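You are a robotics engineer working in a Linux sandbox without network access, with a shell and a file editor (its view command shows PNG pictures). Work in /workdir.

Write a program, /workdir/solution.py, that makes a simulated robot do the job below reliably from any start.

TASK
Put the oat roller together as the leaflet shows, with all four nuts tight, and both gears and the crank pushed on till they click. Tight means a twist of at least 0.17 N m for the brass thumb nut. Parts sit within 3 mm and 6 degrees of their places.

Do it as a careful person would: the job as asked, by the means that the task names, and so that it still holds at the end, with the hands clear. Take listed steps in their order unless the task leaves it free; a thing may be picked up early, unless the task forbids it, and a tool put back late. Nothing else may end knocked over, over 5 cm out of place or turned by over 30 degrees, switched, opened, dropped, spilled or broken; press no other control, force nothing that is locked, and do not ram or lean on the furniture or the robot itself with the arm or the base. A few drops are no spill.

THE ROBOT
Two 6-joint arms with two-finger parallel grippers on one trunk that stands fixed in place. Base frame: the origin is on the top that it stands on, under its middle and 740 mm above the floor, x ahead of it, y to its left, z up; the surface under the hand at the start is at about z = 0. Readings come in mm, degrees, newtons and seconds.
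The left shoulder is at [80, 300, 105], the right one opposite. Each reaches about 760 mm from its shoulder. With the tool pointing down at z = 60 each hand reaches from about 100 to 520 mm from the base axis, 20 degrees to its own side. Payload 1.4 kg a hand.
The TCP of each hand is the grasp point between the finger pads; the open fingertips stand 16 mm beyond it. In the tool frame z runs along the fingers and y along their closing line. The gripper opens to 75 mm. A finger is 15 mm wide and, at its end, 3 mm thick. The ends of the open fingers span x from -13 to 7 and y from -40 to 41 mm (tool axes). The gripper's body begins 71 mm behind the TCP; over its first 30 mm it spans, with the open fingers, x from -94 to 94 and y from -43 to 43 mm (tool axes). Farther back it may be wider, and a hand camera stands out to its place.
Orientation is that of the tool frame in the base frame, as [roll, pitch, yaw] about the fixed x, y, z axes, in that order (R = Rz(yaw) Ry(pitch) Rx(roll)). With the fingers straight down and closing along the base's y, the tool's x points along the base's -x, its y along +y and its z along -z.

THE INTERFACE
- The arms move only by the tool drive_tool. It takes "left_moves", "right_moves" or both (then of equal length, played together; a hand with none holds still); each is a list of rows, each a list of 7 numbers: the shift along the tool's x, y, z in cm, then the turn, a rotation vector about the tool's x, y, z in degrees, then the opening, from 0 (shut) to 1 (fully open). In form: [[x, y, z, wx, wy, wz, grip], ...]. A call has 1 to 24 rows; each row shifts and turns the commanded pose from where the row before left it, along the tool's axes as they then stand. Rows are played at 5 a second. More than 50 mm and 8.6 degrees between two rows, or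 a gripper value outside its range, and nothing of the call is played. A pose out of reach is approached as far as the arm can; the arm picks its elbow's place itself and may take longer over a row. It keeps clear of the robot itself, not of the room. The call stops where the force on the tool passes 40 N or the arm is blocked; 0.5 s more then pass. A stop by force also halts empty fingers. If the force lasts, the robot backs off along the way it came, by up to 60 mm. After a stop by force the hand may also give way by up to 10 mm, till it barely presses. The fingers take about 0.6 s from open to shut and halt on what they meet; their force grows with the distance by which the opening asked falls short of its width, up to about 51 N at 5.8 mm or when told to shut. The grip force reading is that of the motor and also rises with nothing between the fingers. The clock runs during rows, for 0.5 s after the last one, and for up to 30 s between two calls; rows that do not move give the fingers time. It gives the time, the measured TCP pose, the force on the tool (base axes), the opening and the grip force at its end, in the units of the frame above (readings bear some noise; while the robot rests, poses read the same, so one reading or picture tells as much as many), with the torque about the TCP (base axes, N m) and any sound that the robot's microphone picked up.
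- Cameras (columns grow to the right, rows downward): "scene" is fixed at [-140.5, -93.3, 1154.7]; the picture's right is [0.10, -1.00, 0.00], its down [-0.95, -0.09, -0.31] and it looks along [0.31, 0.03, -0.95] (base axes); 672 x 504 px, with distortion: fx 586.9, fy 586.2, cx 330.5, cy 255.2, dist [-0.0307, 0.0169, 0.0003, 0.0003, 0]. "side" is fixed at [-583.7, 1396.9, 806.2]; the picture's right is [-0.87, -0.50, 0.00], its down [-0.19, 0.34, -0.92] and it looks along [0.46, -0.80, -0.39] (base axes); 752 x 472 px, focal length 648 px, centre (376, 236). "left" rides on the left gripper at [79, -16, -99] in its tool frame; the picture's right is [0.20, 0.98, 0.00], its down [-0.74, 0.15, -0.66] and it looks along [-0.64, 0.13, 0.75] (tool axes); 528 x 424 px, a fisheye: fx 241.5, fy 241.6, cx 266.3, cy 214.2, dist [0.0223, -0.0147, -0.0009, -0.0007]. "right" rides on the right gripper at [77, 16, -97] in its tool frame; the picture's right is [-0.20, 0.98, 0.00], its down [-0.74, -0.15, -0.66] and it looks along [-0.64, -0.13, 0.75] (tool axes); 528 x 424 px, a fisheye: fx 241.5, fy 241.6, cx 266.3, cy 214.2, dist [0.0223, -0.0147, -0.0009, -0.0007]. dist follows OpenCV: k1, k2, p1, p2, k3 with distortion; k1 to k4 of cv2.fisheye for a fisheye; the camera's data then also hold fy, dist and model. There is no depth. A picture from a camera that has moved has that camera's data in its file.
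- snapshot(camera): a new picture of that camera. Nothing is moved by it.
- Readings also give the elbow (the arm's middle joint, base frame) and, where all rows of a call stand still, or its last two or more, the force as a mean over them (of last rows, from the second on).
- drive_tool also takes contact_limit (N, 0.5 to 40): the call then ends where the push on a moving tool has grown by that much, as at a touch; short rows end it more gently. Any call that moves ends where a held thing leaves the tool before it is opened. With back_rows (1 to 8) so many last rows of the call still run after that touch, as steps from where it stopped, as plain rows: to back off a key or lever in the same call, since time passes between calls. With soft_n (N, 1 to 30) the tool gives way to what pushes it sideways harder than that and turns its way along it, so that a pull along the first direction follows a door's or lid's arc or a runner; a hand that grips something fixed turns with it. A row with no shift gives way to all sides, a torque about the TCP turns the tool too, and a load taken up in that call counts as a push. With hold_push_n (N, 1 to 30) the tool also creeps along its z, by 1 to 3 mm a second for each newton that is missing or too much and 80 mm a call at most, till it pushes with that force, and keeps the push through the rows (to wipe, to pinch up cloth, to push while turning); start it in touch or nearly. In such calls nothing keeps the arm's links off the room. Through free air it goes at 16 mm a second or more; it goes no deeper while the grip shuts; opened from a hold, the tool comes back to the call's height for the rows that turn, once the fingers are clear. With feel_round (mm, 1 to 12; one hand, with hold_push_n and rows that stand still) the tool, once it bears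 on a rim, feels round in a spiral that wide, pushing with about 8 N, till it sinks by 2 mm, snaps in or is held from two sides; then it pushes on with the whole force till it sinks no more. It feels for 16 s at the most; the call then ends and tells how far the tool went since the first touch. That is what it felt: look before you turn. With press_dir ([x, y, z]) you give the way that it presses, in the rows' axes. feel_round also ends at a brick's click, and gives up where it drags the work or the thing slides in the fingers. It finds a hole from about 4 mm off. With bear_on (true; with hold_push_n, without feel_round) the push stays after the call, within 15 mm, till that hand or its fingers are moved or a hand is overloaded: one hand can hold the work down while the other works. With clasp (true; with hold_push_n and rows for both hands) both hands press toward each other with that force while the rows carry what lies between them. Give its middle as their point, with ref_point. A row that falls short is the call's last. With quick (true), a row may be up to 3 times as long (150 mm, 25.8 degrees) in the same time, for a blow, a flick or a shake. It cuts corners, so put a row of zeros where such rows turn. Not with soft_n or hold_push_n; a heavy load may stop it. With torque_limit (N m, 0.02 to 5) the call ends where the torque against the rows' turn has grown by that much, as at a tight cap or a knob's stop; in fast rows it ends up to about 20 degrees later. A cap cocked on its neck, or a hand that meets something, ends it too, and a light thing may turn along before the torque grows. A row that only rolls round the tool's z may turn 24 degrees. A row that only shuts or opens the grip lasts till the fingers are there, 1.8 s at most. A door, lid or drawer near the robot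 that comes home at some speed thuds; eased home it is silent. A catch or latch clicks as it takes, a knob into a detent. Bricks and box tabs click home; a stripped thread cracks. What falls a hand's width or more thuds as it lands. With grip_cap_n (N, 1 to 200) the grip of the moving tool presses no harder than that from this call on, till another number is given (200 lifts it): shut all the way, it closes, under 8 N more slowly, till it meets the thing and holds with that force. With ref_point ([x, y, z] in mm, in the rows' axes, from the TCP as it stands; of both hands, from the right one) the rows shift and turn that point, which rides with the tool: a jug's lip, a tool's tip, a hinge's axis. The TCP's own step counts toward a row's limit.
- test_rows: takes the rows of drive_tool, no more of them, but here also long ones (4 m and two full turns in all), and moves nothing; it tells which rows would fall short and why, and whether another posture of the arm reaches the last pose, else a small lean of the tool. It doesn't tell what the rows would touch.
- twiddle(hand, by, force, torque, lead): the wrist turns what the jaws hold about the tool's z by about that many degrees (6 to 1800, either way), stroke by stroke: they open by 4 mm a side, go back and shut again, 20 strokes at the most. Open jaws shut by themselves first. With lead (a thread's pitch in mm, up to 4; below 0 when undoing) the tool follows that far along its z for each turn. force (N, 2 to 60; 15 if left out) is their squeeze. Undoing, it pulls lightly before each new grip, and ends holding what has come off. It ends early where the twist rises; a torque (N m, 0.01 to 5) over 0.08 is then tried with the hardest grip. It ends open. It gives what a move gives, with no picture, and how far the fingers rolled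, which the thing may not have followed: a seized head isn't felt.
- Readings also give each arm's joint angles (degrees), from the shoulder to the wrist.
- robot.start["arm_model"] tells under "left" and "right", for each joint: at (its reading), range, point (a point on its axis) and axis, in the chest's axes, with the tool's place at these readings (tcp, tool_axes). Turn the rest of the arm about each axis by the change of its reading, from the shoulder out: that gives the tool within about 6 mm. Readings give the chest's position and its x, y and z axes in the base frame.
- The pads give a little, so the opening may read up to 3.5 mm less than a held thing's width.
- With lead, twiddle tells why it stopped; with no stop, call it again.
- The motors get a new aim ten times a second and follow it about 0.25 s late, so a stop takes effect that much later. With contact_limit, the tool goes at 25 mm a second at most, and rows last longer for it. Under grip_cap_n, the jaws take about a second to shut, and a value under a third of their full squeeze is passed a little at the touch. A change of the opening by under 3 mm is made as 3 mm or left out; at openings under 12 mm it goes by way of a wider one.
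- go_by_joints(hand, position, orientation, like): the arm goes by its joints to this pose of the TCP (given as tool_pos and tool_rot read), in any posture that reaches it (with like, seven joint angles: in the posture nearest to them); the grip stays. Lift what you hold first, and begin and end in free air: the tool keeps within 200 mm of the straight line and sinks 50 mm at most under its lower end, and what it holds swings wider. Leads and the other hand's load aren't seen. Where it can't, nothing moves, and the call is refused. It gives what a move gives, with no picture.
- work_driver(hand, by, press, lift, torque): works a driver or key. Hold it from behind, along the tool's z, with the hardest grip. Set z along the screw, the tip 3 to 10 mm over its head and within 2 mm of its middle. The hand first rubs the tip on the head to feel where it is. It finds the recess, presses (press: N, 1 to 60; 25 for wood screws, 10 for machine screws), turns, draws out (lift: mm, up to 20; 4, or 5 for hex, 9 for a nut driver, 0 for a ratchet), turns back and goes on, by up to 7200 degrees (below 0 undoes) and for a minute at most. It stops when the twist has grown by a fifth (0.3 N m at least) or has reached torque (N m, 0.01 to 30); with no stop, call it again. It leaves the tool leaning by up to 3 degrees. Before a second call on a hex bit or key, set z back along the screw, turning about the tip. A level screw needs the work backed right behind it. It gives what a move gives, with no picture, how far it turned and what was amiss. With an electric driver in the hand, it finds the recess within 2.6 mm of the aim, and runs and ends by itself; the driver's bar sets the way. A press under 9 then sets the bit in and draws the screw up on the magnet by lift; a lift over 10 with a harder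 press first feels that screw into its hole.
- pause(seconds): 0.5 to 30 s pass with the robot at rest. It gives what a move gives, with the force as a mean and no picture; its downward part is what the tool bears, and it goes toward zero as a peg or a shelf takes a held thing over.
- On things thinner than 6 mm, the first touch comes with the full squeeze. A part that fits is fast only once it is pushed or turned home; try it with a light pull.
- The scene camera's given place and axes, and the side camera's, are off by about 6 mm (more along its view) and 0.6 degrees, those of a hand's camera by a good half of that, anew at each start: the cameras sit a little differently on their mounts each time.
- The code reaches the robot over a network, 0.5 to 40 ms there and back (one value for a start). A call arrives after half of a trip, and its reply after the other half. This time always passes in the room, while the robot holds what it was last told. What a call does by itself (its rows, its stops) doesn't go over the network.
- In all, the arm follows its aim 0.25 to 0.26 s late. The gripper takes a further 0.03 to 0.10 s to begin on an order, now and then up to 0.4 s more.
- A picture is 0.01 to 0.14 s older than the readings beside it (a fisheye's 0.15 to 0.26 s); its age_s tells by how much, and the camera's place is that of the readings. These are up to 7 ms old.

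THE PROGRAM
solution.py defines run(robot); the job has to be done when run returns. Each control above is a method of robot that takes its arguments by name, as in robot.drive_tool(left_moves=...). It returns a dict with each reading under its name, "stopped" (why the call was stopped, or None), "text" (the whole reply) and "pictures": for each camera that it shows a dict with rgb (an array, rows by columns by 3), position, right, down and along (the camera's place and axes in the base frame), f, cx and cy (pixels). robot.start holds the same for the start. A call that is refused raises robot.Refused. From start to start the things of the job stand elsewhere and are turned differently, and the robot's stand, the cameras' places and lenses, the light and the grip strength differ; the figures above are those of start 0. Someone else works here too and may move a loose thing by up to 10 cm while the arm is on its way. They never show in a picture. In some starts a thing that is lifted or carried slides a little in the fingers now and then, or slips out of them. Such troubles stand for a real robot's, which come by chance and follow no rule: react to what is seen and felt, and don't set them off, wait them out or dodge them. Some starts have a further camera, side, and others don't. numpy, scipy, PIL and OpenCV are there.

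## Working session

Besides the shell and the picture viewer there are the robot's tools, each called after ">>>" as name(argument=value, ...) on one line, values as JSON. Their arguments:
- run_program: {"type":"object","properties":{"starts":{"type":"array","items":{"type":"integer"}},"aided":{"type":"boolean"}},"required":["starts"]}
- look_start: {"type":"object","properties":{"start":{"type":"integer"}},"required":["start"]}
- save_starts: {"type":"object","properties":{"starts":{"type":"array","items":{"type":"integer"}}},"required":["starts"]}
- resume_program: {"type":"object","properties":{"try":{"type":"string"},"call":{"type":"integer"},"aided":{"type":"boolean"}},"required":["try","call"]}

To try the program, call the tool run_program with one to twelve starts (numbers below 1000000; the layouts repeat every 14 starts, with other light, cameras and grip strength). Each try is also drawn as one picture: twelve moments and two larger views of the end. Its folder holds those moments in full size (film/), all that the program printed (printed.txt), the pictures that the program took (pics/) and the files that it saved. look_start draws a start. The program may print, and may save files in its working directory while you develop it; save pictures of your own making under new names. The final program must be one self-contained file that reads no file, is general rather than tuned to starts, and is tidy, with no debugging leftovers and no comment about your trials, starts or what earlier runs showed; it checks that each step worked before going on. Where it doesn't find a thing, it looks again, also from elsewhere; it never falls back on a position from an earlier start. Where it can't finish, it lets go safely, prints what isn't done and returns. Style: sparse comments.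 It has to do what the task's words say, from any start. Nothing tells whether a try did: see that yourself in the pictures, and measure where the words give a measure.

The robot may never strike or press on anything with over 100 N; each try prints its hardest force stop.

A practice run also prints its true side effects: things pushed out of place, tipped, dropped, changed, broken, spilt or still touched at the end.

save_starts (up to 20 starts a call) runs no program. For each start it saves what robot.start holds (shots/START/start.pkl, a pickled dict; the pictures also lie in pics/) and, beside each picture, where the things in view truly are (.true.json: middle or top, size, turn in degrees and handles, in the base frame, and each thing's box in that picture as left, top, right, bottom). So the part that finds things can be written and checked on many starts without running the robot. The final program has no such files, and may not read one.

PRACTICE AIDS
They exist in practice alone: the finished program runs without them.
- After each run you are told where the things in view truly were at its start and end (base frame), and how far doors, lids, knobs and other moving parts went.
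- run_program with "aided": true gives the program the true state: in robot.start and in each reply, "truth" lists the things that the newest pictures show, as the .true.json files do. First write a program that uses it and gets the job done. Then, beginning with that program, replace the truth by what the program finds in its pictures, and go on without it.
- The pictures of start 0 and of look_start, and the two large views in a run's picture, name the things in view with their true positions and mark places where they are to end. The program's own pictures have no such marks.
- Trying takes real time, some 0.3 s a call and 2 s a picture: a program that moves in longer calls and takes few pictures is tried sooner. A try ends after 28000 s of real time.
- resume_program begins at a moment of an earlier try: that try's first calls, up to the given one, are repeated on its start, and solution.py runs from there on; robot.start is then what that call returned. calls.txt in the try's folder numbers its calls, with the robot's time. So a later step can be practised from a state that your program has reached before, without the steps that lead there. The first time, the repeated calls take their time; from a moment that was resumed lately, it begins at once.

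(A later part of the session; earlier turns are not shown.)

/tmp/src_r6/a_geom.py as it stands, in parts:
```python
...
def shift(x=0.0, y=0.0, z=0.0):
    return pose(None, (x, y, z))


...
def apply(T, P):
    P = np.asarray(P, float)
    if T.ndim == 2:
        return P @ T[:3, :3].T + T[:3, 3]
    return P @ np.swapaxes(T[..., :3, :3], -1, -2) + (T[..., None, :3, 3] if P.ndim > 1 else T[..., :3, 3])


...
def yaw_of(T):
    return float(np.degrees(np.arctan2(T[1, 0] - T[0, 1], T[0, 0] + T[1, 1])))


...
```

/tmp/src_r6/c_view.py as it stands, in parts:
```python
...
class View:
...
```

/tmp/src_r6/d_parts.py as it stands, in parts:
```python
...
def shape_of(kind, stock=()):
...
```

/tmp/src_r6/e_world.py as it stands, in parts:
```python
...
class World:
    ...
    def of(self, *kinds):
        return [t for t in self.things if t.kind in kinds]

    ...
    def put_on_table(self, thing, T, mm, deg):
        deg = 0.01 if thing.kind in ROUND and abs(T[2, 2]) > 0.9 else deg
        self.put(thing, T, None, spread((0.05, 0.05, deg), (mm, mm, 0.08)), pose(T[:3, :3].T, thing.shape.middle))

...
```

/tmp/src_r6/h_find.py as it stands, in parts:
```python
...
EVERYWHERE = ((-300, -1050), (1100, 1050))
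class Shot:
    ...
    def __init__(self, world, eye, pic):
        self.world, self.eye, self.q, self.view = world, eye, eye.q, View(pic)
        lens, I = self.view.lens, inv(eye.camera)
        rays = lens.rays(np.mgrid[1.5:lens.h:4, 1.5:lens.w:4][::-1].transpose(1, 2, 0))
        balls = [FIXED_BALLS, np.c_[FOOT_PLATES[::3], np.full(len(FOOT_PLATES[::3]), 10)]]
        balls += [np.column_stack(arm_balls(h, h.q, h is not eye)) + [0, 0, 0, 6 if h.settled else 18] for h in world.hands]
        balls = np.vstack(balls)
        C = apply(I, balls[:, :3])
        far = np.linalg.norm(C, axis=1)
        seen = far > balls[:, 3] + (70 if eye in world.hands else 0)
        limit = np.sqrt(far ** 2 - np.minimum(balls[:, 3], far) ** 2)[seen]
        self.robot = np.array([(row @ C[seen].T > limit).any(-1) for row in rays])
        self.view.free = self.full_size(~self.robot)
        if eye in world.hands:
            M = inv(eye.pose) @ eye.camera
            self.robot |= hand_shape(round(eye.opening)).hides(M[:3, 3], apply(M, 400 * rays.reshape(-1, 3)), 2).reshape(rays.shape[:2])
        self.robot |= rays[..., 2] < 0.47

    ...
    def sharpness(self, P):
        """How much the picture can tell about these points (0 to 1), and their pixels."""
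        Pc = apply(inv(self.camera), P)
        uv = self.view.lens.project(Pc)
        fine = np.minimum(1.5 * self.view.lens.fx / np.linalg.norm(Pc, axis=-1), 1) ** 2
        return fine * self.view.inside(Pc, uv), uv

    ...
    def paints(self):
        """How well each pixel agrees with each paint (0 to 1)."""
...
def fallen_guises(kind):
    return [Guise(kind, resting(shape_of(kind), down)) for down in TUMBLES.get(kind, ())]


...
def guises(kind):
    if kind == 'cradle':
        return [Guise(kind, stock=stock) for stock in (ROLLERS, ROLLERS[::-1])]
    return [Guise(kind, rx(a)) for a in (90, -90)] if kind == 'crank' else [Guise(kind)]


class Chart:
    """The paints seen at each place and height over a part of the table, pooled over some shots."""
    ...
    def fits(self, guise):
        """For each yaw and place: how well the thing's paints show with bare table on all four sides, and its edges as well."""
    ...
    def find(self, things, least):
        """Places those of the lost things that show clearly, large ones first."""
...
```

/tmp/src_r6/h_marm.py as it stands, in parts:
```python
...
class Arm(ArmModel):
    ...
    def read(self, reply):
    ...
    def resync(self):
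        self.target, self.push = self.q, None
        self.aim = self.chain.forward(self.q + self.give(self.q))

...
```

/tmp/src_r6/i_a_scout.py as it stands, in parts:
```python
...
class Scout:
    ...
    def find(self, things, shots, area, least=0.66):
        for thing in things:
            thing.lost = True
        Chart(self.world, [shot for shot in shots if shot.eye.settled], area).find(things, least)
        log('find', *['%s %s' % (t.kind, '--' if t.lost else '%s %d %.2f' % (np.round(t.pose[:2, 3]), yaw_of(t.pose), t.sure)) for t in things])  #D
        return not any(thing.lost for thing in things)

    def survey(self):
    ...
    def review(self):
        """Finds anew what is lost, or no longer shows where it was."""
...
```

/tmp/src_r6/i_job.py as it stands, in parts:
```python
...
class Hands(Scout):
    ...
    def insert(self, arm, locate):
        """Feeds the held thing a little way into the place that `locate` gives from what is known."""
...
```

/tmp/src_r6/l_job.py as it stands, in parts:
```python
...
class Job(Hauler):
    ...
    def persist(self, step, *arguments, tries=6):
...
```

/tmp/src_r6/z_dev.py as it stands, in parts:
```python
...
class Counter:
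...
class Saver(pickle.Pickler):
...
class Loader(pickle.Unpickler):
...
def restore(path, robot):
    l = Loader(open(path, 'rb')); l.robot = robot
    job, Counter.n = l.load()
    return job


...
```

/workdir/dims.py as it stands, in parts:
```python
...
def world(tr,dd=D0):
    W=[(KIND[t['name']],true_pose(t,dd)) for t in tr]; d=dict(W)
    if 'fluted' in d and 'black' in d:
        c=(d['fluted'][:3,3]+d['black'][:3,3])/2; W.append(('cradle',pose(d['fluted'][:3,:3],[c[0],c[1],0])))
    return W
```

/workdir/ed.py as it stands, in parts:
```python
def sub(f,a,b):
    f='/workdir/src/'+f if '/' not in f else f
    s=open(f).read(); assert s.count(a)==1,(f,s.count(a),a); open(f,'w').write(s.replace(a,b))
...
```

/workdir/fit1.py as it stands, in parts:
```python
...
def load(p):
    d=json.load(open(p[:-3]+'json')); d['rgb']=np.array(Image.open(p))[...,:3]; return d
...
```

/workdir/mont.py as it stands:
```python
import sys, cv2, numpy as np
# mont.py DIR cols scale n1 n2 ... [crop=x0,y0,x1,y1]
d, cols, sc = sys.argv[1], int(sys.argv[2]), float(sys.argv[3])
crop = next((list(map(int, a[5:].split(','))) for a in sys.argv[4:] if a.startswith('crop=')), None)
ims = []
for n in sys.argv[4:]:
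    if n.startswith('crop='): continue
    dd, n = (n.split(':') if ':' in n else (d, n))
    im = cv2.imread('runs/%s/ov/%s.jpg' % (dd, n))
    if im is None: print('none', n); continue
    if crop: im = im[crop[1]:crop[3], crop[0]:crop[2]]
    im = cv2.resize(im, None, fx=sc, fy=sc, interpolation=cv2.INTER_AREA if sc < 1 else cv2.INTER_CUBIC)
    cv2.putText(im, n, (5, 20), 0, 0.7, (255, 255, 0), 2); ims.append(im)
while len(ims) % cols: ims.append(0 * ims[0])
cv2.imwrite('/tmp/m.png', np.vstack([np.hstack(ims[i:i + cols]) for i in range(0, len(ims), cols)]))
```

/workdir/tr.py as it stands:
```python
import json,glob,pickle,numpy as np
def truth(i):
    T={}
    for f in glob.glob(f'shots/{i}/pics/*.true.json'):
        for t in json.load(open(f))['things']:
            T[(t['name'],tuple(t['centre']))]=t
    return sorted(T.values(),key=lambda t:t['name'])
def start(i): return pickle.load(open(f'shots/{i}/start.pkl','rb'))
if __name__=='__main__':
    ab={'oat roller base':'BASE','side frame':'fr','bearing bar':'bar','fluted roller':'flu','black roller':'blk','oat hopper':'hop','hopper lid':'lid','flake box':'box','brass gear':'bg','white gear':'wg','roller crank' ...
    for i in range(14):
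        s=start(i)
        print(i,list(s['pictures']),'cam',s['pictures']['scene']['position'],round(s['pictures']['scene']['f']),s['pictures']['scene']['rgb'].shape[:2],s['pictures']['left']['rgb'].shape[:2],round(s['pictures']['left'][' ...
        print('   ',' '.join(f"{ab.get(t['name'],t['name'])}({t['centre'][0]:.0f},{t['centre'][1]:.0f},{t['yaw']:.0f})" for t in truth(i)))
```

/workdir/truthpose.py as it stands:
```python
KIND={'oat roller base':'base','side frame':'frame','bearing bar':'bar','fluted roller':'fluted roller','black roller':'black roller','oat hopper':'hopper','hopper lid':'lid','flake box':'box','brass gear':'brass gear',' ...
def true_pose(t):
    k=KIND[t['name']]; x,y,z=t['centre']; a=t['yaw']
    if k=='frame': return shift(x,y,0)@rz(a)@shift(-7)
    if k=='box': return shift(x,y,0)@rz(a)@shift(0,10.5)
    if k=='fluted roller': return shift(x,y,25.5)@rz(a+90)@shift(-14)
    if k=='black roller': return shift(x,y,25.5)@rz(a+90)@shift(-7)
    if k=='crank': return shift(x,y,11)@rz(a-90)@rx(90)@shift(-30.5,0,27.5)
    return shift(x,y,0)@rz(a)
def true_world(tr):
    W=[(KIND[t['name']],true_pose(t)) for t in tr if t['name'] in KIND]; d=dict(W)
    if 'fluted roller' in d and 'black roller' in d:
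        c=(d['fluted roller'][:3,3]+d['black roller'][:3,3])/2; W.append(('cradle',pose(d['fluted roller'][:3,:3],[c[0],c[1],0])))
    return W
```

```bash
cd /workdir; grep -v "  look" runs/033_start127/log.txt | cut -c1-420 | head -12; grep -n -E "TROUBLE|CHECKP" runs/033_start125/log.txt | cut -c1-150 | head -20
```

```text
3 13   scene 
3 59 find base [354. 232.] -125 0.02 leaflet [750. 205.] -40 1.00 lid [ 230. -249.] 66 1.00 hopper [347. -80.] 122 1.00 frame -- frame [539. 160.] -133 0.62 cradle [156.  59.] -139 0.43 fluted roller [136.  82.] -139 1.00 black roller [175.  37.] -139 1.00 box [463.  32.] -7 0.04 crank [ 64. -94.] -126 1.00 bar -- bar [601. 212.] 48 1.00 white gear [-40. -99.] 0 1.00 brass gear [66. 97.] 0 1.00 nut -- nut [592. 428.]
14 194 find base [342. 230.] -125 0.23 leaflet [741. 202.] -40 1.00 lid [ 216. -254.] 65 1.00 hopper [334. -84.] 122 1.00 frame [649. 369.] -39 0.65 frame [528. 157.] -133 0.65 cradle [142.  56.] -138 0.51 fluted roller [122.  78.] -138 1.00 black roller [162.  33.] -138 1.00 box [451.  27.] 171 0.48 crank [  48. -100.] -126 1.00 bar -- bar [590. 209.] 49 1.00 white gear [ -57. -104.] 0 1.00 brass gear [51. 93.] 0 1.
22 307 find base [343. 231.] -125 0.26 leaflet [740. 202.] -40 1.00 lid [ 216. -255.] 66 1.00 hopper [334. -83.] 122 1.00 frame [648. 369.] -40 0.67 frame [528. 158.] -133 0.60 cradle [142.  56.] -139 0.42 fluted roller [122.  78.] -139 1.00 black roller [161.  33.] -139 1.00 box [452.  26.] 172 0.56 crank [  49. -100.] -126 1.00 bar -- bar [590. 209.] 48 1.00 white gear [ -57. -104.] 0 1.00 brass gear [51. 93.] 0 1.
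34 399 find base [342. 230.] -125 0.26 leaflet [739. 201.] -39 1.00 lid [ 216. -256.] 66 1.00 hopper [334. -83.] 122 1.00 frame [648. 369.] -40 0.68 frame [527. 157.] -133 0.62 cradle [141.  56.] -138 0.46 fluted roller [121.  78.] -138 1.00 black roller [160.  33.] -138 1.00 box [451.  27.] 172 0.59 crank [  49. -100.] -127 1.00 bar -- bar [589. 208.] 48 1.00 white gear [ -58. -104.] 0 1.00 brass gear [50. 93.] 0 1.
34 399 TROUBLE Trouble('not found: bar') 
38 430   scene bas86 lid92 hop76 fra90 fra91 cra81 flu75 bla82 box81 cra75 bar95 whi85 bra100 nut86 nut81 nut84 nut92
38 439 find base [341. 230.] -125 0.02 leaflet [738. 201.] -40 1.00 lid [ 215. -254.] 66 1.00 hopper [334. -86.] 122 1.00 frame [647. 369.] -39 0.54 frame [528. 157.] -132 0.58 cradle -- fluted roller -- black roller -- box [449.  27.] 171 0.02 crank [  47. -100.] -124 1.00 bar -- bar [589. 209.] 49 1.00 white gear [ -57. -104.] 0 1.00 brass gear [50. 93.] 0 1.00 nut [385. 397.] 0 1.00 nut [581. 427.] 0 1.00 nut [609
49 509 find base [342. 230.] -125 0.24 leaflet [739. 202.] -40 1.00 lid [ 216. -255.] 66 1.00 hopper [334. -84.] 122 1.00 frame [647. 369.] -40 0.55 frame [528. 157.] -133 0.60 cradle [141.  55.] -138 0.49 fluted roller [122.  78.] -138 1.00 black roller [161.  33.] -138 1.00 box [451.  27.] 171 0.49 crank [ 49. -99.] -126 1.00 bar -- bar [589. 209.] 48 1.00 white gear [ -57. -105.] 0 1.00 brass gear [50. 93.] 0 1.00
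57 569 find base [342. 229.] -125 0.26 leaflet [739. 202.] -40 1.00 lid [ 216. -254.] 66 1.00 hopper [334. -84.] 122 1.00 frame [647. 369.] -39 0.66 frame [527. 157.] -133 0.57 cradle [141.  55.] -138 0.44 fluted roller [121.  78.] -138 1.00 black roller [161.  33.] -138 1.00 box [451.  26.] 171 0.53 crank [ 49. -99.] -127 1.00 bar -- bar [589. 209.] 48 1.00 white gear [ -57. -105.] 0 1.00 brass gear [50. 92.] 0 1.00
67 629 find base [341. 229.] -125 0.30 leaflet [739. 201.] -40 1.00 lid [ 215. -256.] 66 1.00 hopper [333. -85.] 121 1.00 frame [647. 368.] -39 0.69 frame [527. 156.] -132 0.55 cradle [140.  55.] -139 0.38 fluted roller [121.  78.] -139 1.00 black roller [160.  32.] -139 1.00 box [450.  26.] 171 0.59 crank [ 48. -99.] -127 1.00 bar -- bar [589. 208.] 48 1.00 white gear [ -58. -105.] 0 1.00 brass gear [50. 92.] 0 1.00
67 629 TROUBLE Trouble('not found: bar') 
95:126 601 CHECKPOINT frame call 126
146:182 759 CHECKPOINT box call 182
152:185 768 TROUBLE Trouble('the box is not where it was') 
199:244 915 CHECKPOINT fluted call 244
237:296 1042 CHECKPOINT black call 296
247:305 1076 TROUBLE Trouble('the black roller slipped out of the fingers') 
305:375 1310 CHECKPOINT bar call 375
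405:472 1686 CHECKPOINT nut call 472
621:726 3430 CHECKPOINT white call 726
649:760 3555 CHECKPOINT brass call 760
680:801 3705 CHECKPOINT crank call 801
738:869 3907 TROUBLE Trouble('the crank slipped out of the fingers') 
763:910 4073 TROUBLE Trouble('not found: crank') 
788:952 4250 TROUBLE Trouble('not found: crank') 
813:994 4413 TROUBLE Trouble('not found: crank') 
838:1035 4546 TROUBLE Trouble('not found: crank') 
863:1076 4661 TROUBLE Trouble('not found: crank') 
888:1117 4797 TROUBLE Trouble('not found: crank') 
913:1159 4945 TROUBLE Trouble('not found: crank') 
938:1200 5081 TROUBLE Trouble('not found: crank') 
```

```bash
cd /workdir; ls runs/033_start127/pics | head -40 | tr '\n' ' '; ls runs/033_start127/ov | head -30 | tr '\n' ' '; grep "  look" runs/033_start127/log.txt | head -16 | cut -c1-150; cat fd.py | head -60; sed -n 725,765p runs/033_start125/log.txt | cut -c1-200
```

```text
000_left.json 000_left.png 000_right.json 000_right.png 000_scene.json 000_scene.png 000_side.json 000_side.png 004_scene.json 004_scene.png 007_left.json 007_left.png 009_left.json 009_left.png 012_left.json 012_left.png 016_right.json 016_right.png 019_right.json 019_right.png 023_left.json 023_left.png 026_left.json 026_left.png 030_right.json 030_right.png 036_left.json 036_left.png 038_left.json 038_left.png 043_right.json 043_right.png 046_right.json 046_right.png 051_scene.json 051_scene.png 054_left.json 054_left.png 056_left.json 056_left.png 102.jpg 108.jpg 110.jpg 112.jpg 115.jpg 117.jpg 119.jpg 12.jpg 122.jpg 124.jpg 127.jpg 131.jpg 133.jpg 137.jpg 14.jpg 143.jpg 145.jpg 147.jpg 150.jpg 152.jpg 155.jpg 157.jpg 160.jpg 164.jpg 166.jpg 17.jpg 170.jpg 176.jpg 178.jpg 180.jpg 5 80   look left pic5 [7.7 2.4] bas86 lid89 hop74 fra86 cra73 flu67 bla77 box73 cra74 bar76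 whi89 bra84 F82
7 87   look left pic7 [7.8 1.3] lid88 hop58 cra82 bla68 box76 cra66 whi84 F91
9 96   look left pic9 [1.4 0.2] bas85 hop60 fra90 cra66 flu67 bla83 box78 bar95 bra85 nut92 nut92 nut93 F88
12 114   look right pic12 [12.6  1.6] bas84 hop75 fra76 cra80 flu72 bla63 box69 cra75 bar70 whi82 bra92 nut82 nut83 F94
14 120   look right pic14 [8.4 0.9] bas89 hop67 cra76 flu66 bla59 box98 whi97 bra86 nut85 F92
17 215   look left pic17 [4.  0.3] lid89 hop69 fra87 cra79 flu73 bla73 box88 cra78 whi77 bra87 F84
19 221   look left pic19 [3.7 0.3] bas75 hop71 fra82 fra81 cra72 flu66 bla61 box83 bar95 bra95 nut84 nut78 nut76 F78
22 230   look right pic22 [2.8 0.2] bas79 hop77 fra77 fra82 cra65 flu52 bla56 box80 cra76 bar86 whi80 bra88 nut79 nut85 nut82 nut83 F96
26 336   look left pic26 [0.9 0.3] bas81 lid83 hop71 fra82 fra87 box78 bar80 nut88 nut84 nut92 nut92 F84
28 341   look left pic28 [0.4 0.2] bas100 fra77 cra78 flu85 bar88 bra91 nut74 nut75 nut85 nut75 F92
32 356   look right pic32 [2.3 0.5] bas76 lid91 hop78 fra82 fra78 cra66 bla84 box77 bar67 nut76 F87
34 361   look right pic34 [0.3 0.2] cra68 flu76 bla76 cra76 bra99 F98
40 456   look left pic40 [0.5 0.1] bas85 lid90 hop77 fra88 box76 cra70 bar84 whi86 bra84 nut87 F80
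42 461   look left pic42 [0.3 0.2] lid88 hop59 box92 cra69 whi87 F90
44 466   look left pic44 [0.2 0.1] bas84 hop62 fra82 fra88 box81 bar92 bra85 nut86 nut95 nut78 F89
47 478   look right pic47 [0.5 0.2] bas83 hop82 fra85 fra76 box78 cra73 bar67 whi79 bra94 nut87 nut85 nut79 F93
# offline test of the finder on the saved surveys
exec(open('sv.py').read().split("def calibrated")[0])
ArmModel.grip=75
def errs(kind,T,TR):
    best=(999,999)
    for k,G in TR:
        if k==kind:
            sh=shape_of(k); d=np.linalg.norm(apply(T,sh.middle)-apply(G,sh.middle)); a=gap(T,G)[1]
            if k in ROUND: a=0
            if k in('bar','lid','hopper'): a=min(a,180-a)
            best=min(best,(d,a))
    return best
def survey(n,verbose=True):
    S=pickle.load(open('runs/021_start%d/shots.pkl'%n,'rb')); W=World(); arms=[ArmModel(W,s) for s in('left','right')]; eye=FixedEye(W,S[0]['pic']); TR=layout_truth(n); shots=[]; L=[]
    Chart.tried=lambda s,k,c,e,m,T:L.append((k,c,e,*errs(k,T,TR),m,*T[:2,3],yaw_of(T)))
    def shoot(s):
        for a,q,o in zip(arms,s['q'],s['opening']): a.q,a.opening=q,o
        e=eye if s['cam']=='scene' else arms[s['cam']=='right']; shots.append(Shot(W,e,s['pic'])); return e
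    def report(tag):
        print(n,tag,'%.0fs'%(time.time()-t0),' '.join('%s:%s'%(t.kind[:3],'--' if t.lost else '%d,%d,%d'%(*t.pose[:2,3],yaw_of(t.pose)) if t.kind=='leaflet' else '%.0f/%.0f'%errs(t.kind,t.pose,TR)) for t in W.things),'SURE',*['%s %.2f'%(t.kind[:3],t.sure) for t in W.of(*TWO_WAYS)],flush=True)
    t0=time.time(); shoot(S[0]); shoot(S[1]); Chart(W,shots,EVERYWHERE).find(W.things,0.9); report('scene'); L1=L[:]; L.clear()
    for s in S[2:]:
        if s['cam']=='scene': continue
        e=shoot(s)
        for _ in range(1 if e.settled else 2):
            e.forget_play(0); tr=W.observe(e,shots[-1].view,None,True); e.looks+=sum(t.quality>0.5 for t in tr)>2
    for t in W.things: t.lost=True
    t0=time.time(); Chart(W,shots,EVERYWHERE).find(W.things,0.66); report('all  ')
    return W,shots,L1,L
if __name__=='__main__':
    out={}
    for n in map(int,sys.argv[1:]):
        W,shots,L1,L=survey(n); out[n]=(L1,L,[(t.kind,t.pose,t.lost) for t in W.things]); pickle.dump(out[n],open('/tmp/fd%d.pkl'%n,'wb'))
852 3853 in hand [-0.9 -4.   1.2 -0.   0.2  0. ] 0.6580910035196388 F [ 1.53  1.62 -1.03] [0.06 0.   0.01]
857 3867   look right pic857 [0.5 0.1] bas79 hop60 cra56 cra60 F97
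858 3869   scene bas90 lid92 hop84 fra78 fra95 cra87 flu66 bla72 box83 cra-- bar78 bar89 whi98 bra97 nut72 nut67 nut73 nut79
858 3870 FETCH crank [4.4] [3.1, 3.4, 3.9]
858 3870 PICK crank right [ 252. -157.   11.] tool z [-0.14  0.22 -0.97] x [ 0.52 -0.82 -0.26] centre [ 40.  -0. -55.] cost 1.07 4.43 6
861 3882   look right pic861 [0.4 0.1] bas55 fra72 cra51 box72 cra85 bar59 nut77 F78
863 3885   look right pic863 [0.8 0.3] bas58 fra74 box91 cra74 bar65 nut87 F86
865 3889 settle [-0.21 -0.16  0.75]
866 3891 closed 21.0 for 22 rel [ 0.2  0.  -0.  -0.2  0.3 -0.7]
868 3897   look right pic868 [0. 0.] bas58 fra69 box58 cra75 bar51 nut85
868 3897 in hand [ 0.1  0.8  0.3 -0.5  0.1 -0.9] 0.7746845326816044 F [-1.26 -0.78 -1.91] [0.01 0.   0.  ]
868 3897 CARRY crank 2.1 tool z [-0.27  0.93 -0.25]
869 3907    ! ['stopped in row 17 (right hand): the held thing left the tool; the commanded pose is now the measured one']
869 3907 TROUBLE Trouble('the crank slipped out of the fingers') 
871 3911   scene bas90 lid92 hop84 fra75 fra95 cra86 flu65 bla72 box83 bar79 bar87 whi97 bra97 nut72 nut66 nut72 nut83
871 3911 GONE crank True None [257. -36.  -0.]
872 3913   scene bas90 lid92 hop84 fra75 fra94 cra87 flu65 bla72 box82 bar78 bar87 whi97 bra98 nut71 nut67 nut72 nut83
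872 3915 find crank --
874 3922   look right pic874 [0.6 0.1] bas74 fra32 fra78 flu74 bla44 box74 bar89 bar76 whi79 bra71 nut86 nut88 nut78 nut75 F97
874 3923 find crank --
877 3934   look left pic877 [0.2 0.1] bas85 fra64 flu83 bla82 bar92 bar93 whi84 bra66 nut85 nut78 F66
877 3935 find crank --
879 3942   look left pic879 [0.4 0.1] bas98 lid81 hop69 fra61 fra64 cra67 flu84 bla91 box66 bar76 bar82 whi91 bra93 nut83 nut84 nut78 nut80 F92
881 3947   look left pic881 [1.  0.3] bas82 fra38 cra74 flu41 box49 bar92 whi87 bra81 nut68 nut77 F95
883 3954   look left pic883 [0.3 0.1] bas87 fra76 fra74 flu86 box75 bar85 bar77 nut83 nut81 nut73 F95
886 3966   look right pic886 [0.2 0.2] bas65 lid88 hop50 fra20 fra76 cra61 flu71 bla23 box47 bar67 bar69 whi61 bra60 nut79 nut71 nut72 nut71 F84
888 3971   look right pic888 [0.5 0.2] bas78 fra42 fra33 flu83 box41 bar83 whi78 bra40 nut66 nut68 F90
890 3977   look right pic890 [0.7 0.2] bas50 lid81 hop56 fra27 fra45 cra58 box61 bar73 whi84 F96
890 3983 find crank --
893 4001   look left pic893 [0.4 0.1] bas77 lid80 hop71 cra65 flu36 bla53 box89 bar86 nut90 nut79 nut83 F91
896 4013   look right pic896 [0.4 0.1] bas87 hop19 fra24 fra28 flu50 bla43 box63 bar75 nut70 nut92 nut69 nut71 F77
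898 4019   look right pic898 [0.3 0.2] bas67 lid88 hop54 fra20 fra56 cra60 flu56 bla38 box59 bar56 bar71 whi53 bra52 nut55 nut53 F88
898 4025 find crank --
902 4043   look left pic902 [0.3 0.3] bas82 lid87 hop69 fra75 cra64 flu78 bla93 box71 bar73 bar76 whi95 bra87 nut62 nut68 nut82 nut86 F69
904 4047   look left pic904 [0. 0.] F92
908 4062   look right pic908 [0.3 0. ] bas47 lid74 hop45 fra18 fra41 cra67 flu46 bla29 box56 bar75 bar70 whi64 bra59 nut77 nut85 nut65 nut65 F93
910 4067   look right pic910 [0.4 0.2] lid84 cra58 F96
910 4073 find crank --
910 4073 TROUBLE Trouble('not found: crank') 
911 4081   scene bas90 lid91 hop84 fra75 fra95 cra83 flu64 bla75 box83 bar81 bar86 whi97 bra98 nut72 nut68 nut72 nut83
911 4081 GONE crank True None [257. -36.  -0.]
```

```bash
cd /workdir; python3 mont.py 033_start125 2 0.62 874 879 883 888; cp /tmp/m.png /tmp/m1.png; python3 mont.py 033_start127 2 0.62 9 19 26 28
```

```text
(no output)
```

View /tmp/m1.png

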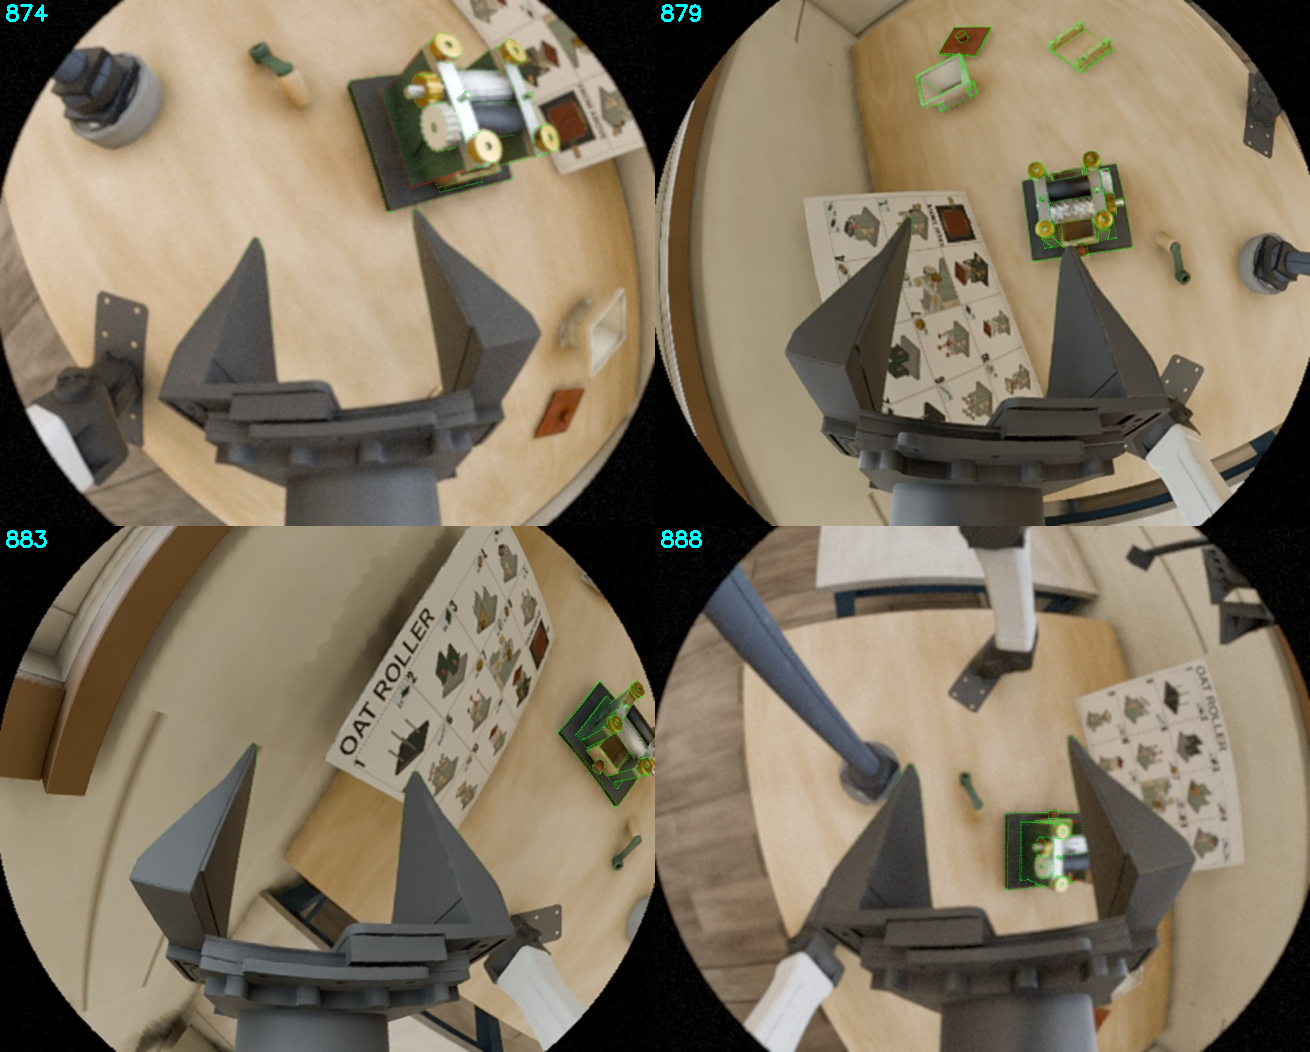

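View /tmp/m.png

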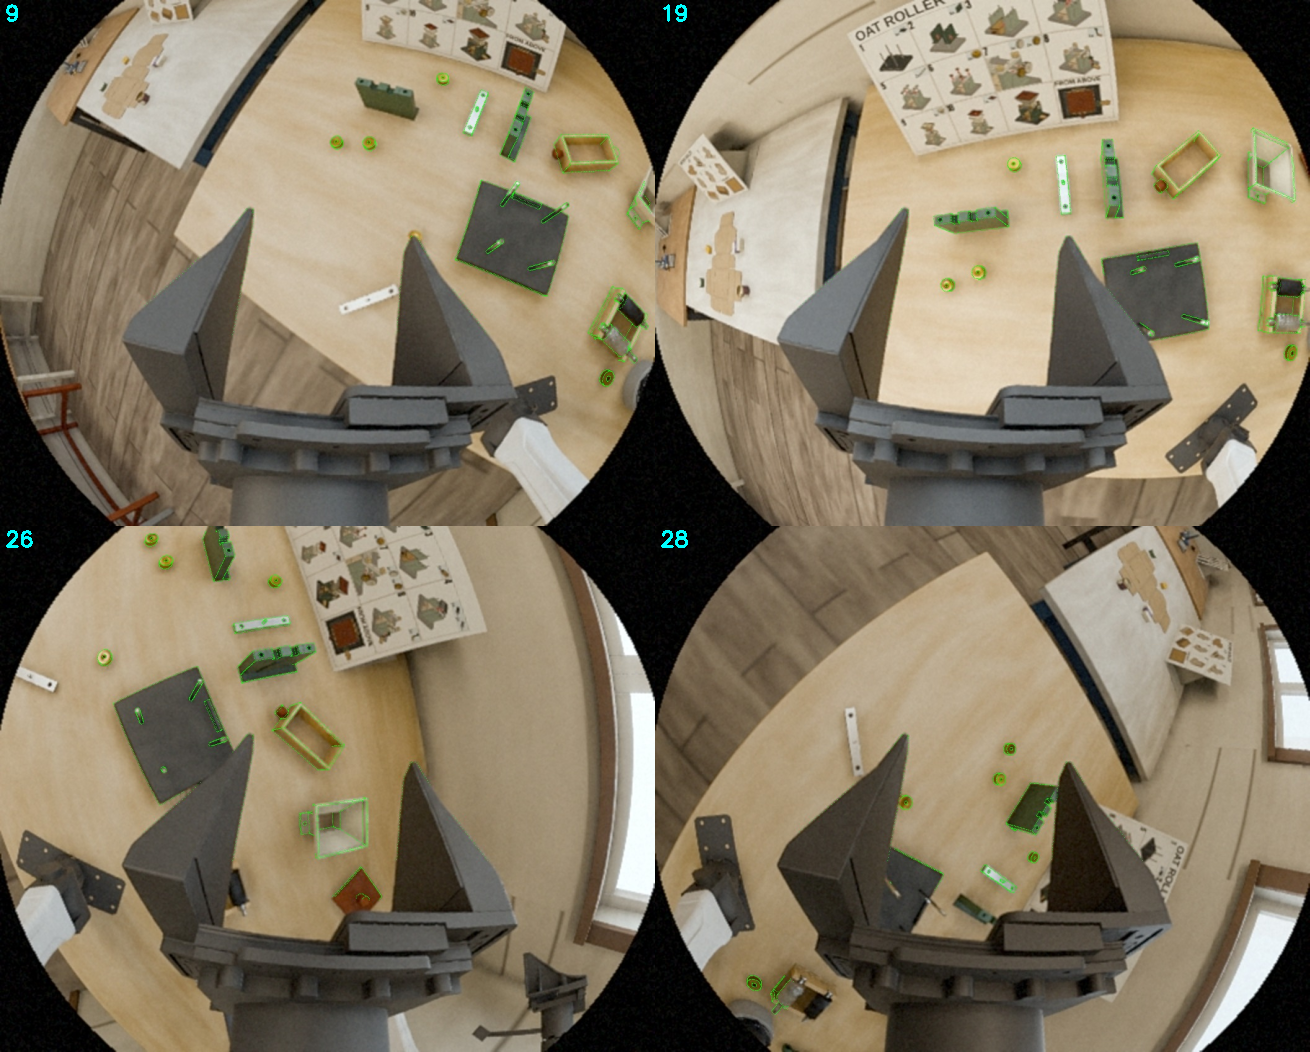

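```bash
cd /workdir; python3 - <<'EOF'
import sys; sys.path.insert(0,'/workdir')
from ed import *
sub('h_find.py', """        self.world, self.eye, self.q, self.view = world, eye, eye.q, View(pic)
""", """        self.world, self.eye, self.q, self.view = world, eye, eye.q, View(pic)
        self.pic = pic  #D
""")
sub('i_a_scout.py', """        return not any(thing.lost for thing in things)
""", """        if area is EVERYWHERE and len(shots) > 3: dump_shots(self, shots)  #D
        return not any(thing.lost for thing in things)
""")
open('/workdir/src/z_dev.py','a').write('''

def dump_shots(job, shots):
    if any(t.lost for t in job.world.things) and len(glob.glob('shots_*.pkl')) < 3:
        with open('shots_%d.pkl' % Counter.n, 'wb') as f: Saver(f).dump((job, shots))


def load_shots(path):
    l = Loader(open(path, 'rb')); l.robot = None
    job, shots = l.load()
    for s in shots:
        s.view = View(s.pic); s.__dict__.pop('paints', None)
    return job, shots
''')
EOF
cat > e_sv.py <<'EOF'


def run(robot):
    robot = Counter(robot)
    if robot.start['clock'] < 1:
        job = Job(robot)
        job.persist(job.survey, tries=1)
    else:
        job = restore('/workdir/runs/033_start125/ck_crank.pkl', robot)
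        for arm in job.arms:
            arm.read(robot.start); arm.resync(); arm.grip = arm.opening
        crank = job.world.of('crank')[0]
        job.world.put_on_table(crank, shift(257, -36), 30, 30)
        crank.lost = crank.dropped = True
        job.review()
EOF
sh mk.sh e_sv.py; cat dev.py; sed -n '868,873p' runs/033_start125/calls.txt
```

```text
import glob,pickle,time,json,sys
for f in sorted(glob.glob('/workdir/src/*.py')): exec(compile(open(f).read(),f,'exec'))
from tr import *
np.set_printoptions(suppress=True,linewidth=200,precision=2,legacy='1.25')
exec(open('/workdir/truthpose.py').read())
def T_of(o,s): return pose(Rotation.from_euler('xyz',o[s+'_tool_rot'],degrees=True).as_matrix(),o[s+'_tool_pos'])
def tile(ims,n):
    ims=list(ims)
    while len(ims)%n: ims.append(ims[0]*0)
    return np.vstack([np.hstack(ims[i:i+n]) for i in range(0,len(ims),n)])
def gam(im,g=0.7): return (255*(im/255.)**g).astype(np.uint8)
868 1669.8 s snapshot
869 1674.6 s drive_tool
870 1676.5 s drive_tool
871 1676.5 s snapshot
872 1676.9 s snapshot
873 1682.7 s drive_tool
```

>>> run_program(starts=[127], aided=true)

```text
start 127: the program crashed; ended at 131 s after 34 calls; force stops 0; side effects: none; picture: runs/034_start127/film.png
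truly, at the start (base frame, mm): oat roller base middle [343.0, 227.0, 62.0], turned -125.0 degrees; side frame middle [523.0, 149.0, 41.0], turned -133.0 degrees; bearing bar middle [589.0, 205.0, 11.0], turned 48.0 degrees; side frame middle [653.0, 359.0, 41.0], turned -40.0 degrees; bearing bar middle [304.0, 498.0, 11.0], turned 7.0 degrees; fluted roller middle [112.0, 68.0, 26.0], turned 131.0 degrees; black roller middle [157.0, 27.0, 26.0], turned 131.0 degrees; oat hopper middle [334.0, -85.0, 38.0], turned 122.0 degrees; hopper lid middle [215.0, -257.0, 17.0], turned -114.0 degrees; flake box middle [454.0, 33.0, 20.0], turned 172.0 degrees; brass gear middle [51.0, 91.0, 6.0], turned -161.0 degrees; white gear middle [-56.0, -104.0, 6.0], turned 1.0 degrees; roller crank middle [51.0, -141.0, 11.0], turned -37.0 degrees; brass thumb nut middle [585.0, 423.0, 8.0], turned 36.0 degrees; brass thumb nut middle [681.0, 239.0, 8.0], turned -45.0 degrees; brass thumb nut middle [387.0, 394.0, 8.0], turned 23.0 degrees
truly, at the end (base frame, mm): oat roller base middle [343.0, 227.0, 62.0], turned -125.0 degrees; side frame middle [523.0, 149.0, 41.0], turned -133.0 degrees; bearing bar middle [589.0, 205.0, 11.0], turned 48.0 degrees; side frame middle [653.0, 359.0, 41.0], turned -40.0 degrees; bearing bar middle [304.0, 498.0, 11.0], turned 7.0 degrees; fluted roller middle [112.0, 68.0, 26.0], turned 131.0 degrees; black roller middle [157.0, 27.0, 26.0], turned 131.0 degrees; oat hopper middle [334.0, -85.0, 38.0], turned 122.0 degrees; hopper lid middle [215.0, -257.0, 17.0], turned -114.0 degrees; flake box middle [454.0, 33.0, 20.0], turned 172.0 degrees; brass gear middle [51.0, 91.0, 6.0], turned -161.0 degrees; white gear middle [-56.0, -104.0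, 6.0], turned 1.0 degrees; roller crank middle [51.0, -141.0, 11.0], turned -37.0 degrees; brass thumb nut middle [585.0, 423.0, 8.0], turned 36.0 degrees; brass thumb nut middle [681.0, 239.0, 8.0], turned -45.0 degrees; brass thumb nut middle [387.0, 394.0, 8.0], turned 23.0 degrees
Trying again: not found: bar
Traceback (most recent call last):
  File "solution.py", line 3429, in run
    job.persist(job.survey, tries=1)
    ~~~~~~~~~~~^^^^^^^^^^^^^^^^^^^^^
  File "solution.py", line 3219, in persist
    step(*arguments)
    ~~~~^^^^^^^^^^^^
  File "solution.py", line 1918, in survey
    self.search(self.world.things, shots)
    ~~~~~~~~~~~^^^^^^^^^^^^^^^^^^^^^^^^^^
  File "solution.py", line 1935, in search
    raise Trouble('not found: ' + ', '.join(thing.kind for thing in things if thing.lost))
<run_path>.Trouble: not found: bar
```

>>> resume_program(try="033_start125", call=870)

```text
start 125: the program crashed; ended at 1786 s after 40 calls; force stops 0; side effects: none; picture: runs/035_start125/film.png
truly, at the start (base frame, mm): oat roller base middle [498.0, -59.0, 62.0], turned 46.0 degrees; side frame middle [263.0, -83.0, 41.0], turned -118.0 degrees; bearing bar middle [269.0, -317.0, 11.0], turned -127.0 degrees; side frame middle [119.0, -17.0, 41.0], turned -48.0 degrees; bearing bar middle [89.0, 105.0, 11.0], turned 144.0 degrees; fluted roller middle [455.0, -325.0, 26.0], turned -118.0 degrees; black roller middle [477.0, -269.0, 26.0], turned -118.0 degrees; oat hopper middle [684.0, -110.0, 38.0], turned 40.0 degrees; hopper lid middle [742.0, -273.0, 17.0], turned 1.0 degrees; flake box middle [389.0, 45.0, 20.0], turned 142.0 degrees; brass gear middle [555.0, -212.0, 6.0], turned 144.0 degrees; white gear middle [323.0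, -260.0, 6.0], turned -14.0 degrees; roller crank middle [760.0, -437.0, 11.0], turned 54.0 degrees; brass thumb nut middle [166.0, -163.0, 8.0], turned -11.0 degrees; brass thumb nut middle [188.0, 325.0, 8.0], turned 95.0 degrees; brass thumb nut middle [189.0, 65.0, 8.0], turned 16.0 degrees
truly, at the end (base frame, mm): oat roller base middle [347.0, 56.0, 62.0], turned -149.0 degrees; side frame middle [308.0, 33.0, 61.0], turned -149.0 degrees; bearing bar middle [381.0, 76.0, 112.0], turned -149.0 degrees; side frame middle [386.0, 80.0, 61.0], turned 31.0 degrees; bearing bar middle [315.0, 36.0, 112.0], turned 31.0 degrees; fluted roller middle [328.0, 63.0, 96.0], turned -59.0 degrees; black roller middle [350.0, 40.0, 96.0], turned 121.0 degrees; oat hopper middle [684.0, -110.0, 38.0], turned 40.0 degrees; hopper lid middle [742.0, -273.0, 17.0], turned 1.0 degrees; flake box middle [342.0, 64.0, 40.0], turned -148.0 degrees; brass gear middle [293.0, 42.0, 96.0], turned -59.0 degrees; white gear middle [309.0, 15.0, 96.0], turned 121.0 degrees; roller crank middle [168.0, 62.0, 12.0], turned -43.0 degrees; brass thumb nut middle [359.0, 113.0, 119.0], turned 22.0 degrees; brass thumb nut middle [402.0, 41.0, 119.0], turned -160.0 degrees; brass thumb nut middle [336.0, 0.0, 119.0], turned 3.0 degrees
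Traceback (most recent call last):
  File "solution.py", line 3437, in run
    job.review()
    ~~~~~~~~~~^^
  File "solution.py", line 2014, in review
    self.refind(thing)
    ~~~~~~~~~~~^^^^^^^
  File "solution.py", line 1988, in refind
    self.search(things, shots)
    ~~~~~~~~~~~^^^^^^^^^^^^^^^
  File "solution.py", line 1935, in search
    raise Trouble('not found: ' + ', '.join(thing.kind for thing in things if thing.lost))
<run_path>.Trouble: not found: crank
```

```bash
cd /workdir; ls runs/034_start127/*.pkl runs/035*/*.pkl
```

```text
runs/034_start127/shots_14.pkl
runs/034_start127/shots_22.pkl
runs/034_start127/shots_34.pkl
runs/035_start125/shots_821.pkl
runs/035_start125/shots_829.pkl
runs/035_start125/shots_841.pkl
```

```bash
cd /workdir; export OMP_NUM_THREADS=1 OPENBLAS_NUM_THREADS=1; cat > fx.py <<'EOF'
exec(open('dev.py').read())
def log(*a): print(*a)
path,kind,x,y=sys.argv[1],sys.argv[2],float(sys.argv[3]),float(sys.argv[4])
job,shots=load_shots(path); W=job.world
L=[]
Chart.tried=lambda s,k,c,e,m,T:L.append((k,c,e,m,*apply(T,shape_of(k).middle),yaw_of(T),*T[2,:3]))
t=[t for t in W.of(kind) if t.lost]
ch=Chart(W,[s for s in shots if s.eye.settled],EVERYWHERE)
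print(len(shots),len(ch.shots),[round(float(s.sharpness(np.array([[x,y,8.]]))[0][0]),2) for s in ch.shots])
ch.find(t,0.66)
for l in L: print(l[0],np.round(l[1:],2))
i,j=np.abs(ch.x-x).argmin(),np.abs(ch.y-y).argmin()
for g in guises(kind)+fallen_guises(kind):
    c,s=ch.fits(g); print('near truth colour',c[:,i-3:i+4,j-3:j+4].max()/200,'score',s[:,i-3:i+4,j-3:j+4].max(),'best',np.sort(s.max(0).ravel())[-1], np.round(-g.rest[2,:3],2))
ims=[]
for s in ch.shots:
    w,uv=s.sharpness(np.array([[x,y,8.]])); u,v=uv[0].astype(int)
    if w[0]>0 and 40<u<s.view.rgb.shape[1]-40 and 40<v<s.view.rgb.shape[0]-40:
        pal=np.array([(128,128,128),(0,0,0),(0,140,0),(255,0,0),(255,200,0),(255,255,255),(0,200,255),(150,90,30)],np.uint8)
        a=s.view.rgb[v-40:v+40,u-40:u+40].astype(np.uint8); b=pal[s.paints[v-40:v+40,u-40:u+40].argmax(2)]*s.view.free[v-40:v+40,u-40:u+40,None]
        ims.append(cv2.resize(np.vstack([a,b])[...,::-1],None,fx=3,fy=3,interpolation=cv2.INTER_NEAREST))
cv2.imwrite('/tmp/fx_%s.png'%kind,np.hstack(ims[:6]))
EOF
python3 fx.py runs/034_start127/shots_34.pkl bar 304 498 & python3 fx.py runs/035_start125/shots_829.pkl crank 168 62 > /tmp/o2.txt; wait; cat /tmp/o2.txt; grep -n "PAINTS" src/*.py | head -3; grep -n "kind == 'crank'" -A8 src/d_parts.py; grep -n "kind == 'bar'" -A6 src/d_parts.py
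```

```text
14 14 [0.39, 0.39, 0.0, 0.0, 0.48, 0.19, 0.22, 0.0, 0.0, 0.27, 0.43, 0.54, 0.0, 0.0]
bar [  0.7    0.46   0.92 303.63 502.06  10.5    7.29   0.     0.     1.  ]
bar [   0.44    0.19    0.26  262.65 -640.07   10.5   147.66    0.      0.      1.  ]
bar [   0.44    0.21    0.27  507.63 -393.88   10.5   149.92    0.      0.      1.  ]
bar [   0.44    0.23    0.27  546.55 -357.65   10.5   149.34    0.      0.      1.  ]
bar [   0.42    0.22    0.27  641.57 -261.18   10.5   148.96    0.      0.      1.  ]
near truth colour 0.695 score 132 best 132 [-0. -0. -1.]
near truth colour 0.65 score 125 best 125 [ 1. -0. -0.]
12 12 [0.42, 1.0, 1.0, 0.48, 0.49, 0.34, 0.42, 0.47, 0.0, 0.48, 0.48, 0.28]
crank [   0.32    0.27    0.26   43.04   18.88   10.86 -130.05   -0.      1.      0.  ]
crank [   0.31    0.13    0.23   30.16   31.12   10.86 -113.17   -0.      1.      0.  ]
crank [   0.3     0.26    0.21 -203.79 -111.05   10.86 -142.59   -0.      1.      0.  ]
crank [   0.32    0.2     0.18 -115.35 -200.15   10.86 -143.07   -0.      1.      0.  ]
crank [   0.4     0.21    0.26  656.75 -139.94   10.86   52.64    0.      1.      0.  ]
crank [   0.4     0.14    0.25  661.52 -141.04   10.86   65.91    0.      1.      0.  ]
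crank [   0.3     0.22    0.17  -85.02 -232.59   10.86 -143.22    0.      1.      0.  ]
crank [  0.32   0.24   0.33  34.41 -13.42  10.86 131.59  -0.    -1.     0.  ]
crank [  0.26   0.21   0.29  39.44  -2.89  10.86 156.93  -0.    -1.     0.  ]
crank [  0.6    0.07   0.   173.07  71.34  10.86  21.79  -0.    -1.     0.  ]
crank [  0.5    0.12   0.   177.13  78.68  10.86  33.68  -0.    -1.     0.  ]
crank [   0.38    0.2     0.28  809.39  127.48   10.86 -130.7     0.     -1.      0.  ]
crank [   0.43    0.15    0.23  643.04 -129.34   10.86  -11.54   -0.     -1.      0.  ]
crank [   0.39    0.21    0.24  835.16  101.44   10.86 -127.76    0.     -1.      0.  ]
crank [  0.48   0.29   0.37 170.63  69.07  26.12 -33.25   0.98  -0.     0.22]
crank [  0.57   0.15   0.27 151.39  55.68  26.12 -75.83   0.98  -0.     0.22]
crank [   0.32   -0.02    0.    883.26  -17.17   26.12 -133.19    0.98   -0.      0.22]
crank [  0.38  -0.02   0.   880.59 -22.33  26.12  38.59   0.98   0.     0.22]
crank [   0.3    -0.05    0.    771.54  120.93   26.12 -143.74    0.98   -0.      0.22]
crank [   0.27   -0.16    0.    888.09   31.42   26.12 -144.42    0.98   -0.      0.22]
crank [   0.38   -0.01    0.    828.88   24.38   26.12 -143.07    0.98   -0.      0.22]
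crank [  0.36  -0.02   0.   830.22  37.03  26.12  34.76   0.98   0.     0.22]
near truth colour 0.575 score 54 best 65 [-0. -1. -0.]
near truth colour 0.595 score 64 best 73 [-0.  1. -0.]
near truth colour 0.57 score 101 best 101 [-0.98 -0.   -0.22]
src/b_shape.py:5:PAINTS = ('table', 'dark', 'green', 'red', 'brass', 'white', 'steel', 'wood')
src/b_shape.py:109:                paints.append(np.full(len(points[-1]), PAINTS.index(paint)))
src/h_find.py:149:        self.paints = np.zeros((len(LEVELS), len(PAINTS), len(self.x), len(self.y)), np.float32)
53:    elif kind == 'crank':
54-        s.rod(0, 0, 17, 10.8, 'green').hole(0, 0, 5).box((11.2, 17), (-6.5, 6.5), (-55, 0), 'green')
55-        s.rod(0, 11.2, 17, 6.5, 'green', (0, -55)).rod(0, 21, 58, 11, 'wood', (0, -55), rims=(False, False))
56-        s.rod(0, 58, 61, 11, 'wood', (0, -55), 8, rims=(False, True))
57-    elif kind == 'hopper':
58-        levels = [(30, 20.6, 0), (30, 20.6, 26), (54, 46, 66), (54, 46, 76)]
59-        for lo, hi in zip(levels, levels[1:]):
60-            add_walls(s, lo, hi, 3, 'white')
61-        for a in (-1, 1):
42:    elif kind == 'bar':
43-        s.box((-8, 8), (-54, 54), (0, 9.8), 'steel').rod(2, 9.8, 21, 2.3, 'steel')
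44-        s.hole(2, 9.8, 3.8, (0, -STUD_Y)).hole(2, 9.8, 3.8, (0, STUD_Y))
45-    elif kind == 'nut':
46-        s.rod(2, 4, 15, 11.75, 'brass').hole(2, 15, 3.1).rod(2, 0, 4, 7, 'brass').hole(2, 0, 3.1)
47-    elif kind == 'white gear':
48-        s.rod(2, 0, 12, 17.6, 'white').hole(2, 12, 3.8).hole(2, 0, 3.8)Traceback (most recent call last):
  File "/workdir/fx.py", line 22, in <module>
    cv2.imwrite('/tmp/fx_%s.png'%kind,np.hstack(ims[:6]))
                                      ~~~~~~~~~^^^^^^^^^
    return _nx.concatenate(arrs, 1, dtype=dtype, casting=casting)
           ~~~~~~~~~~~~~~~^^^^^^^^^^^^^^^^^^^^^^^^^^^^^^^^^^^^^^^
ValueError: need at least one array to concatenate
```

```bash
cd /workdir; export OMP_NUM_THREADS=1 OPENBLAS_NUM_THREADS=1; cat > fx2.py <<'EOF'
exec(open('dev.py').read())
def log(*a): print(*a)
path,kind,x,y=sys.argv[1],sys.argv[2],float(sys.argv[3]),float(sys.argv[4])
job,shots=load_shots(path); W=job.world
L=[]
Chart.tried=lambda s,k,c,e,m,T:L.append((k,c,e,m,*apply(T,shape_of(k).middle),yaw_of(T),*T[2,:3]))
for t in W.things: t.lost=True
ch=Chart(W,[s for s in shots if s.eye.settled],EVERYWHERE)
print(len(shots),len(ch.shots),[round(float(s.sharpness(np.array([[x,y,8.]]))[0][0]),2) for s in ch.shots])
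ch.find(W.things,0.66)
print([(t.kind,np.round(t.middle)) for t in W.things if not t.lost], [t.kind for t in W.things if t.lost])
for l in L:
    if l[0]==kind: print(l[0],np.round(l[1:],2))
i,j=np.abs(ch.x-x).argmin(),np.abs(ch.y-y).argmin()
for g in guises(kind):
    c,s=ch.fits(g); print('near truth colour',c[:,i-3:i+4,j-3:j+4].max()/200,'score',s[:,i-3:i+4,j-3:j+4].max(),'best',np.sort(s.max(0).ravel())[-1], np.round(-g.rest[2,:3],2))
EOF
timeout 200 python3 fx2.py runs/034_start127/shots_34.pkl bar 304 498
```

```text
14 14 [0.39, 0.39, 0.0, 0.0, 0.48, 0.19, 0.22, 0.0, 0.0, 0.27, 0.43, 0.54, 0.0, 0.0]
[('base', array([343., 230.,  64.])), ('leaflet', array([799., 153., 132.])), ('lid', array([ 217., -255.,   16.])), ('hopper', array([335., -84.,  38.])), ('frame', array([654., 364.,  41.])), ('frame', array([524., 152.,  41.])), ('cradle', array([142.,  56.,  15.])), ('fluted roller', array([113.,  70.,  26.])), ('black roller', array([157.,  30.,  26.])), ('box', array([453.,  36.,  20.])), ('crank', array([  53., -140.,   11.])), ('bar', array([591., 208.,  11.])), ('white gear', array([ -56., -103.,    6.])), ('brass gear', array([51., 93.,  6.])), ('nut', array([387., 398.,   8.])), ('nut', array([684., 242.,   8.])), ('nut', array([611., 488.,   8.])), ('nut', array([584., 426.,   8.]))] ['bar']
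bar [  0.62   0.42   0.87 590.61 207.85  10.5   48.53   0.    -0.     1.  ]
bar [  0.6    0.41   0.87 589.79 208.65  10.5   48.71   0.     0.     1.  ]
bar [   0.45    0.25    0.31  547.28 -361.82   10.5   142.8     0.      0.      1.  ]
bar [   0.42    0.23    0.28  566.04 -335.8    10.5   147.96    0.      0.      1.  ]
bar [   0.4     0.19    0.29  414.24 -487.08   10.5   148.53    0.      0.      1.  ]
bar [   0.4     0.26    0.31  412.34 -488.06   10.5   123.49    0.      0.      1.  ]
bar [   0.43    0.22    0.26  264.72 -639.06   10.5   149.27    0.      0.      1.  ]
bar [  0.44   0.28   0.09 431.12  25.1   10.5  167.86   0.     0.     1.  ]
near truth colour 0.285 score 51 best 123 [-0. -0. -1.]
```

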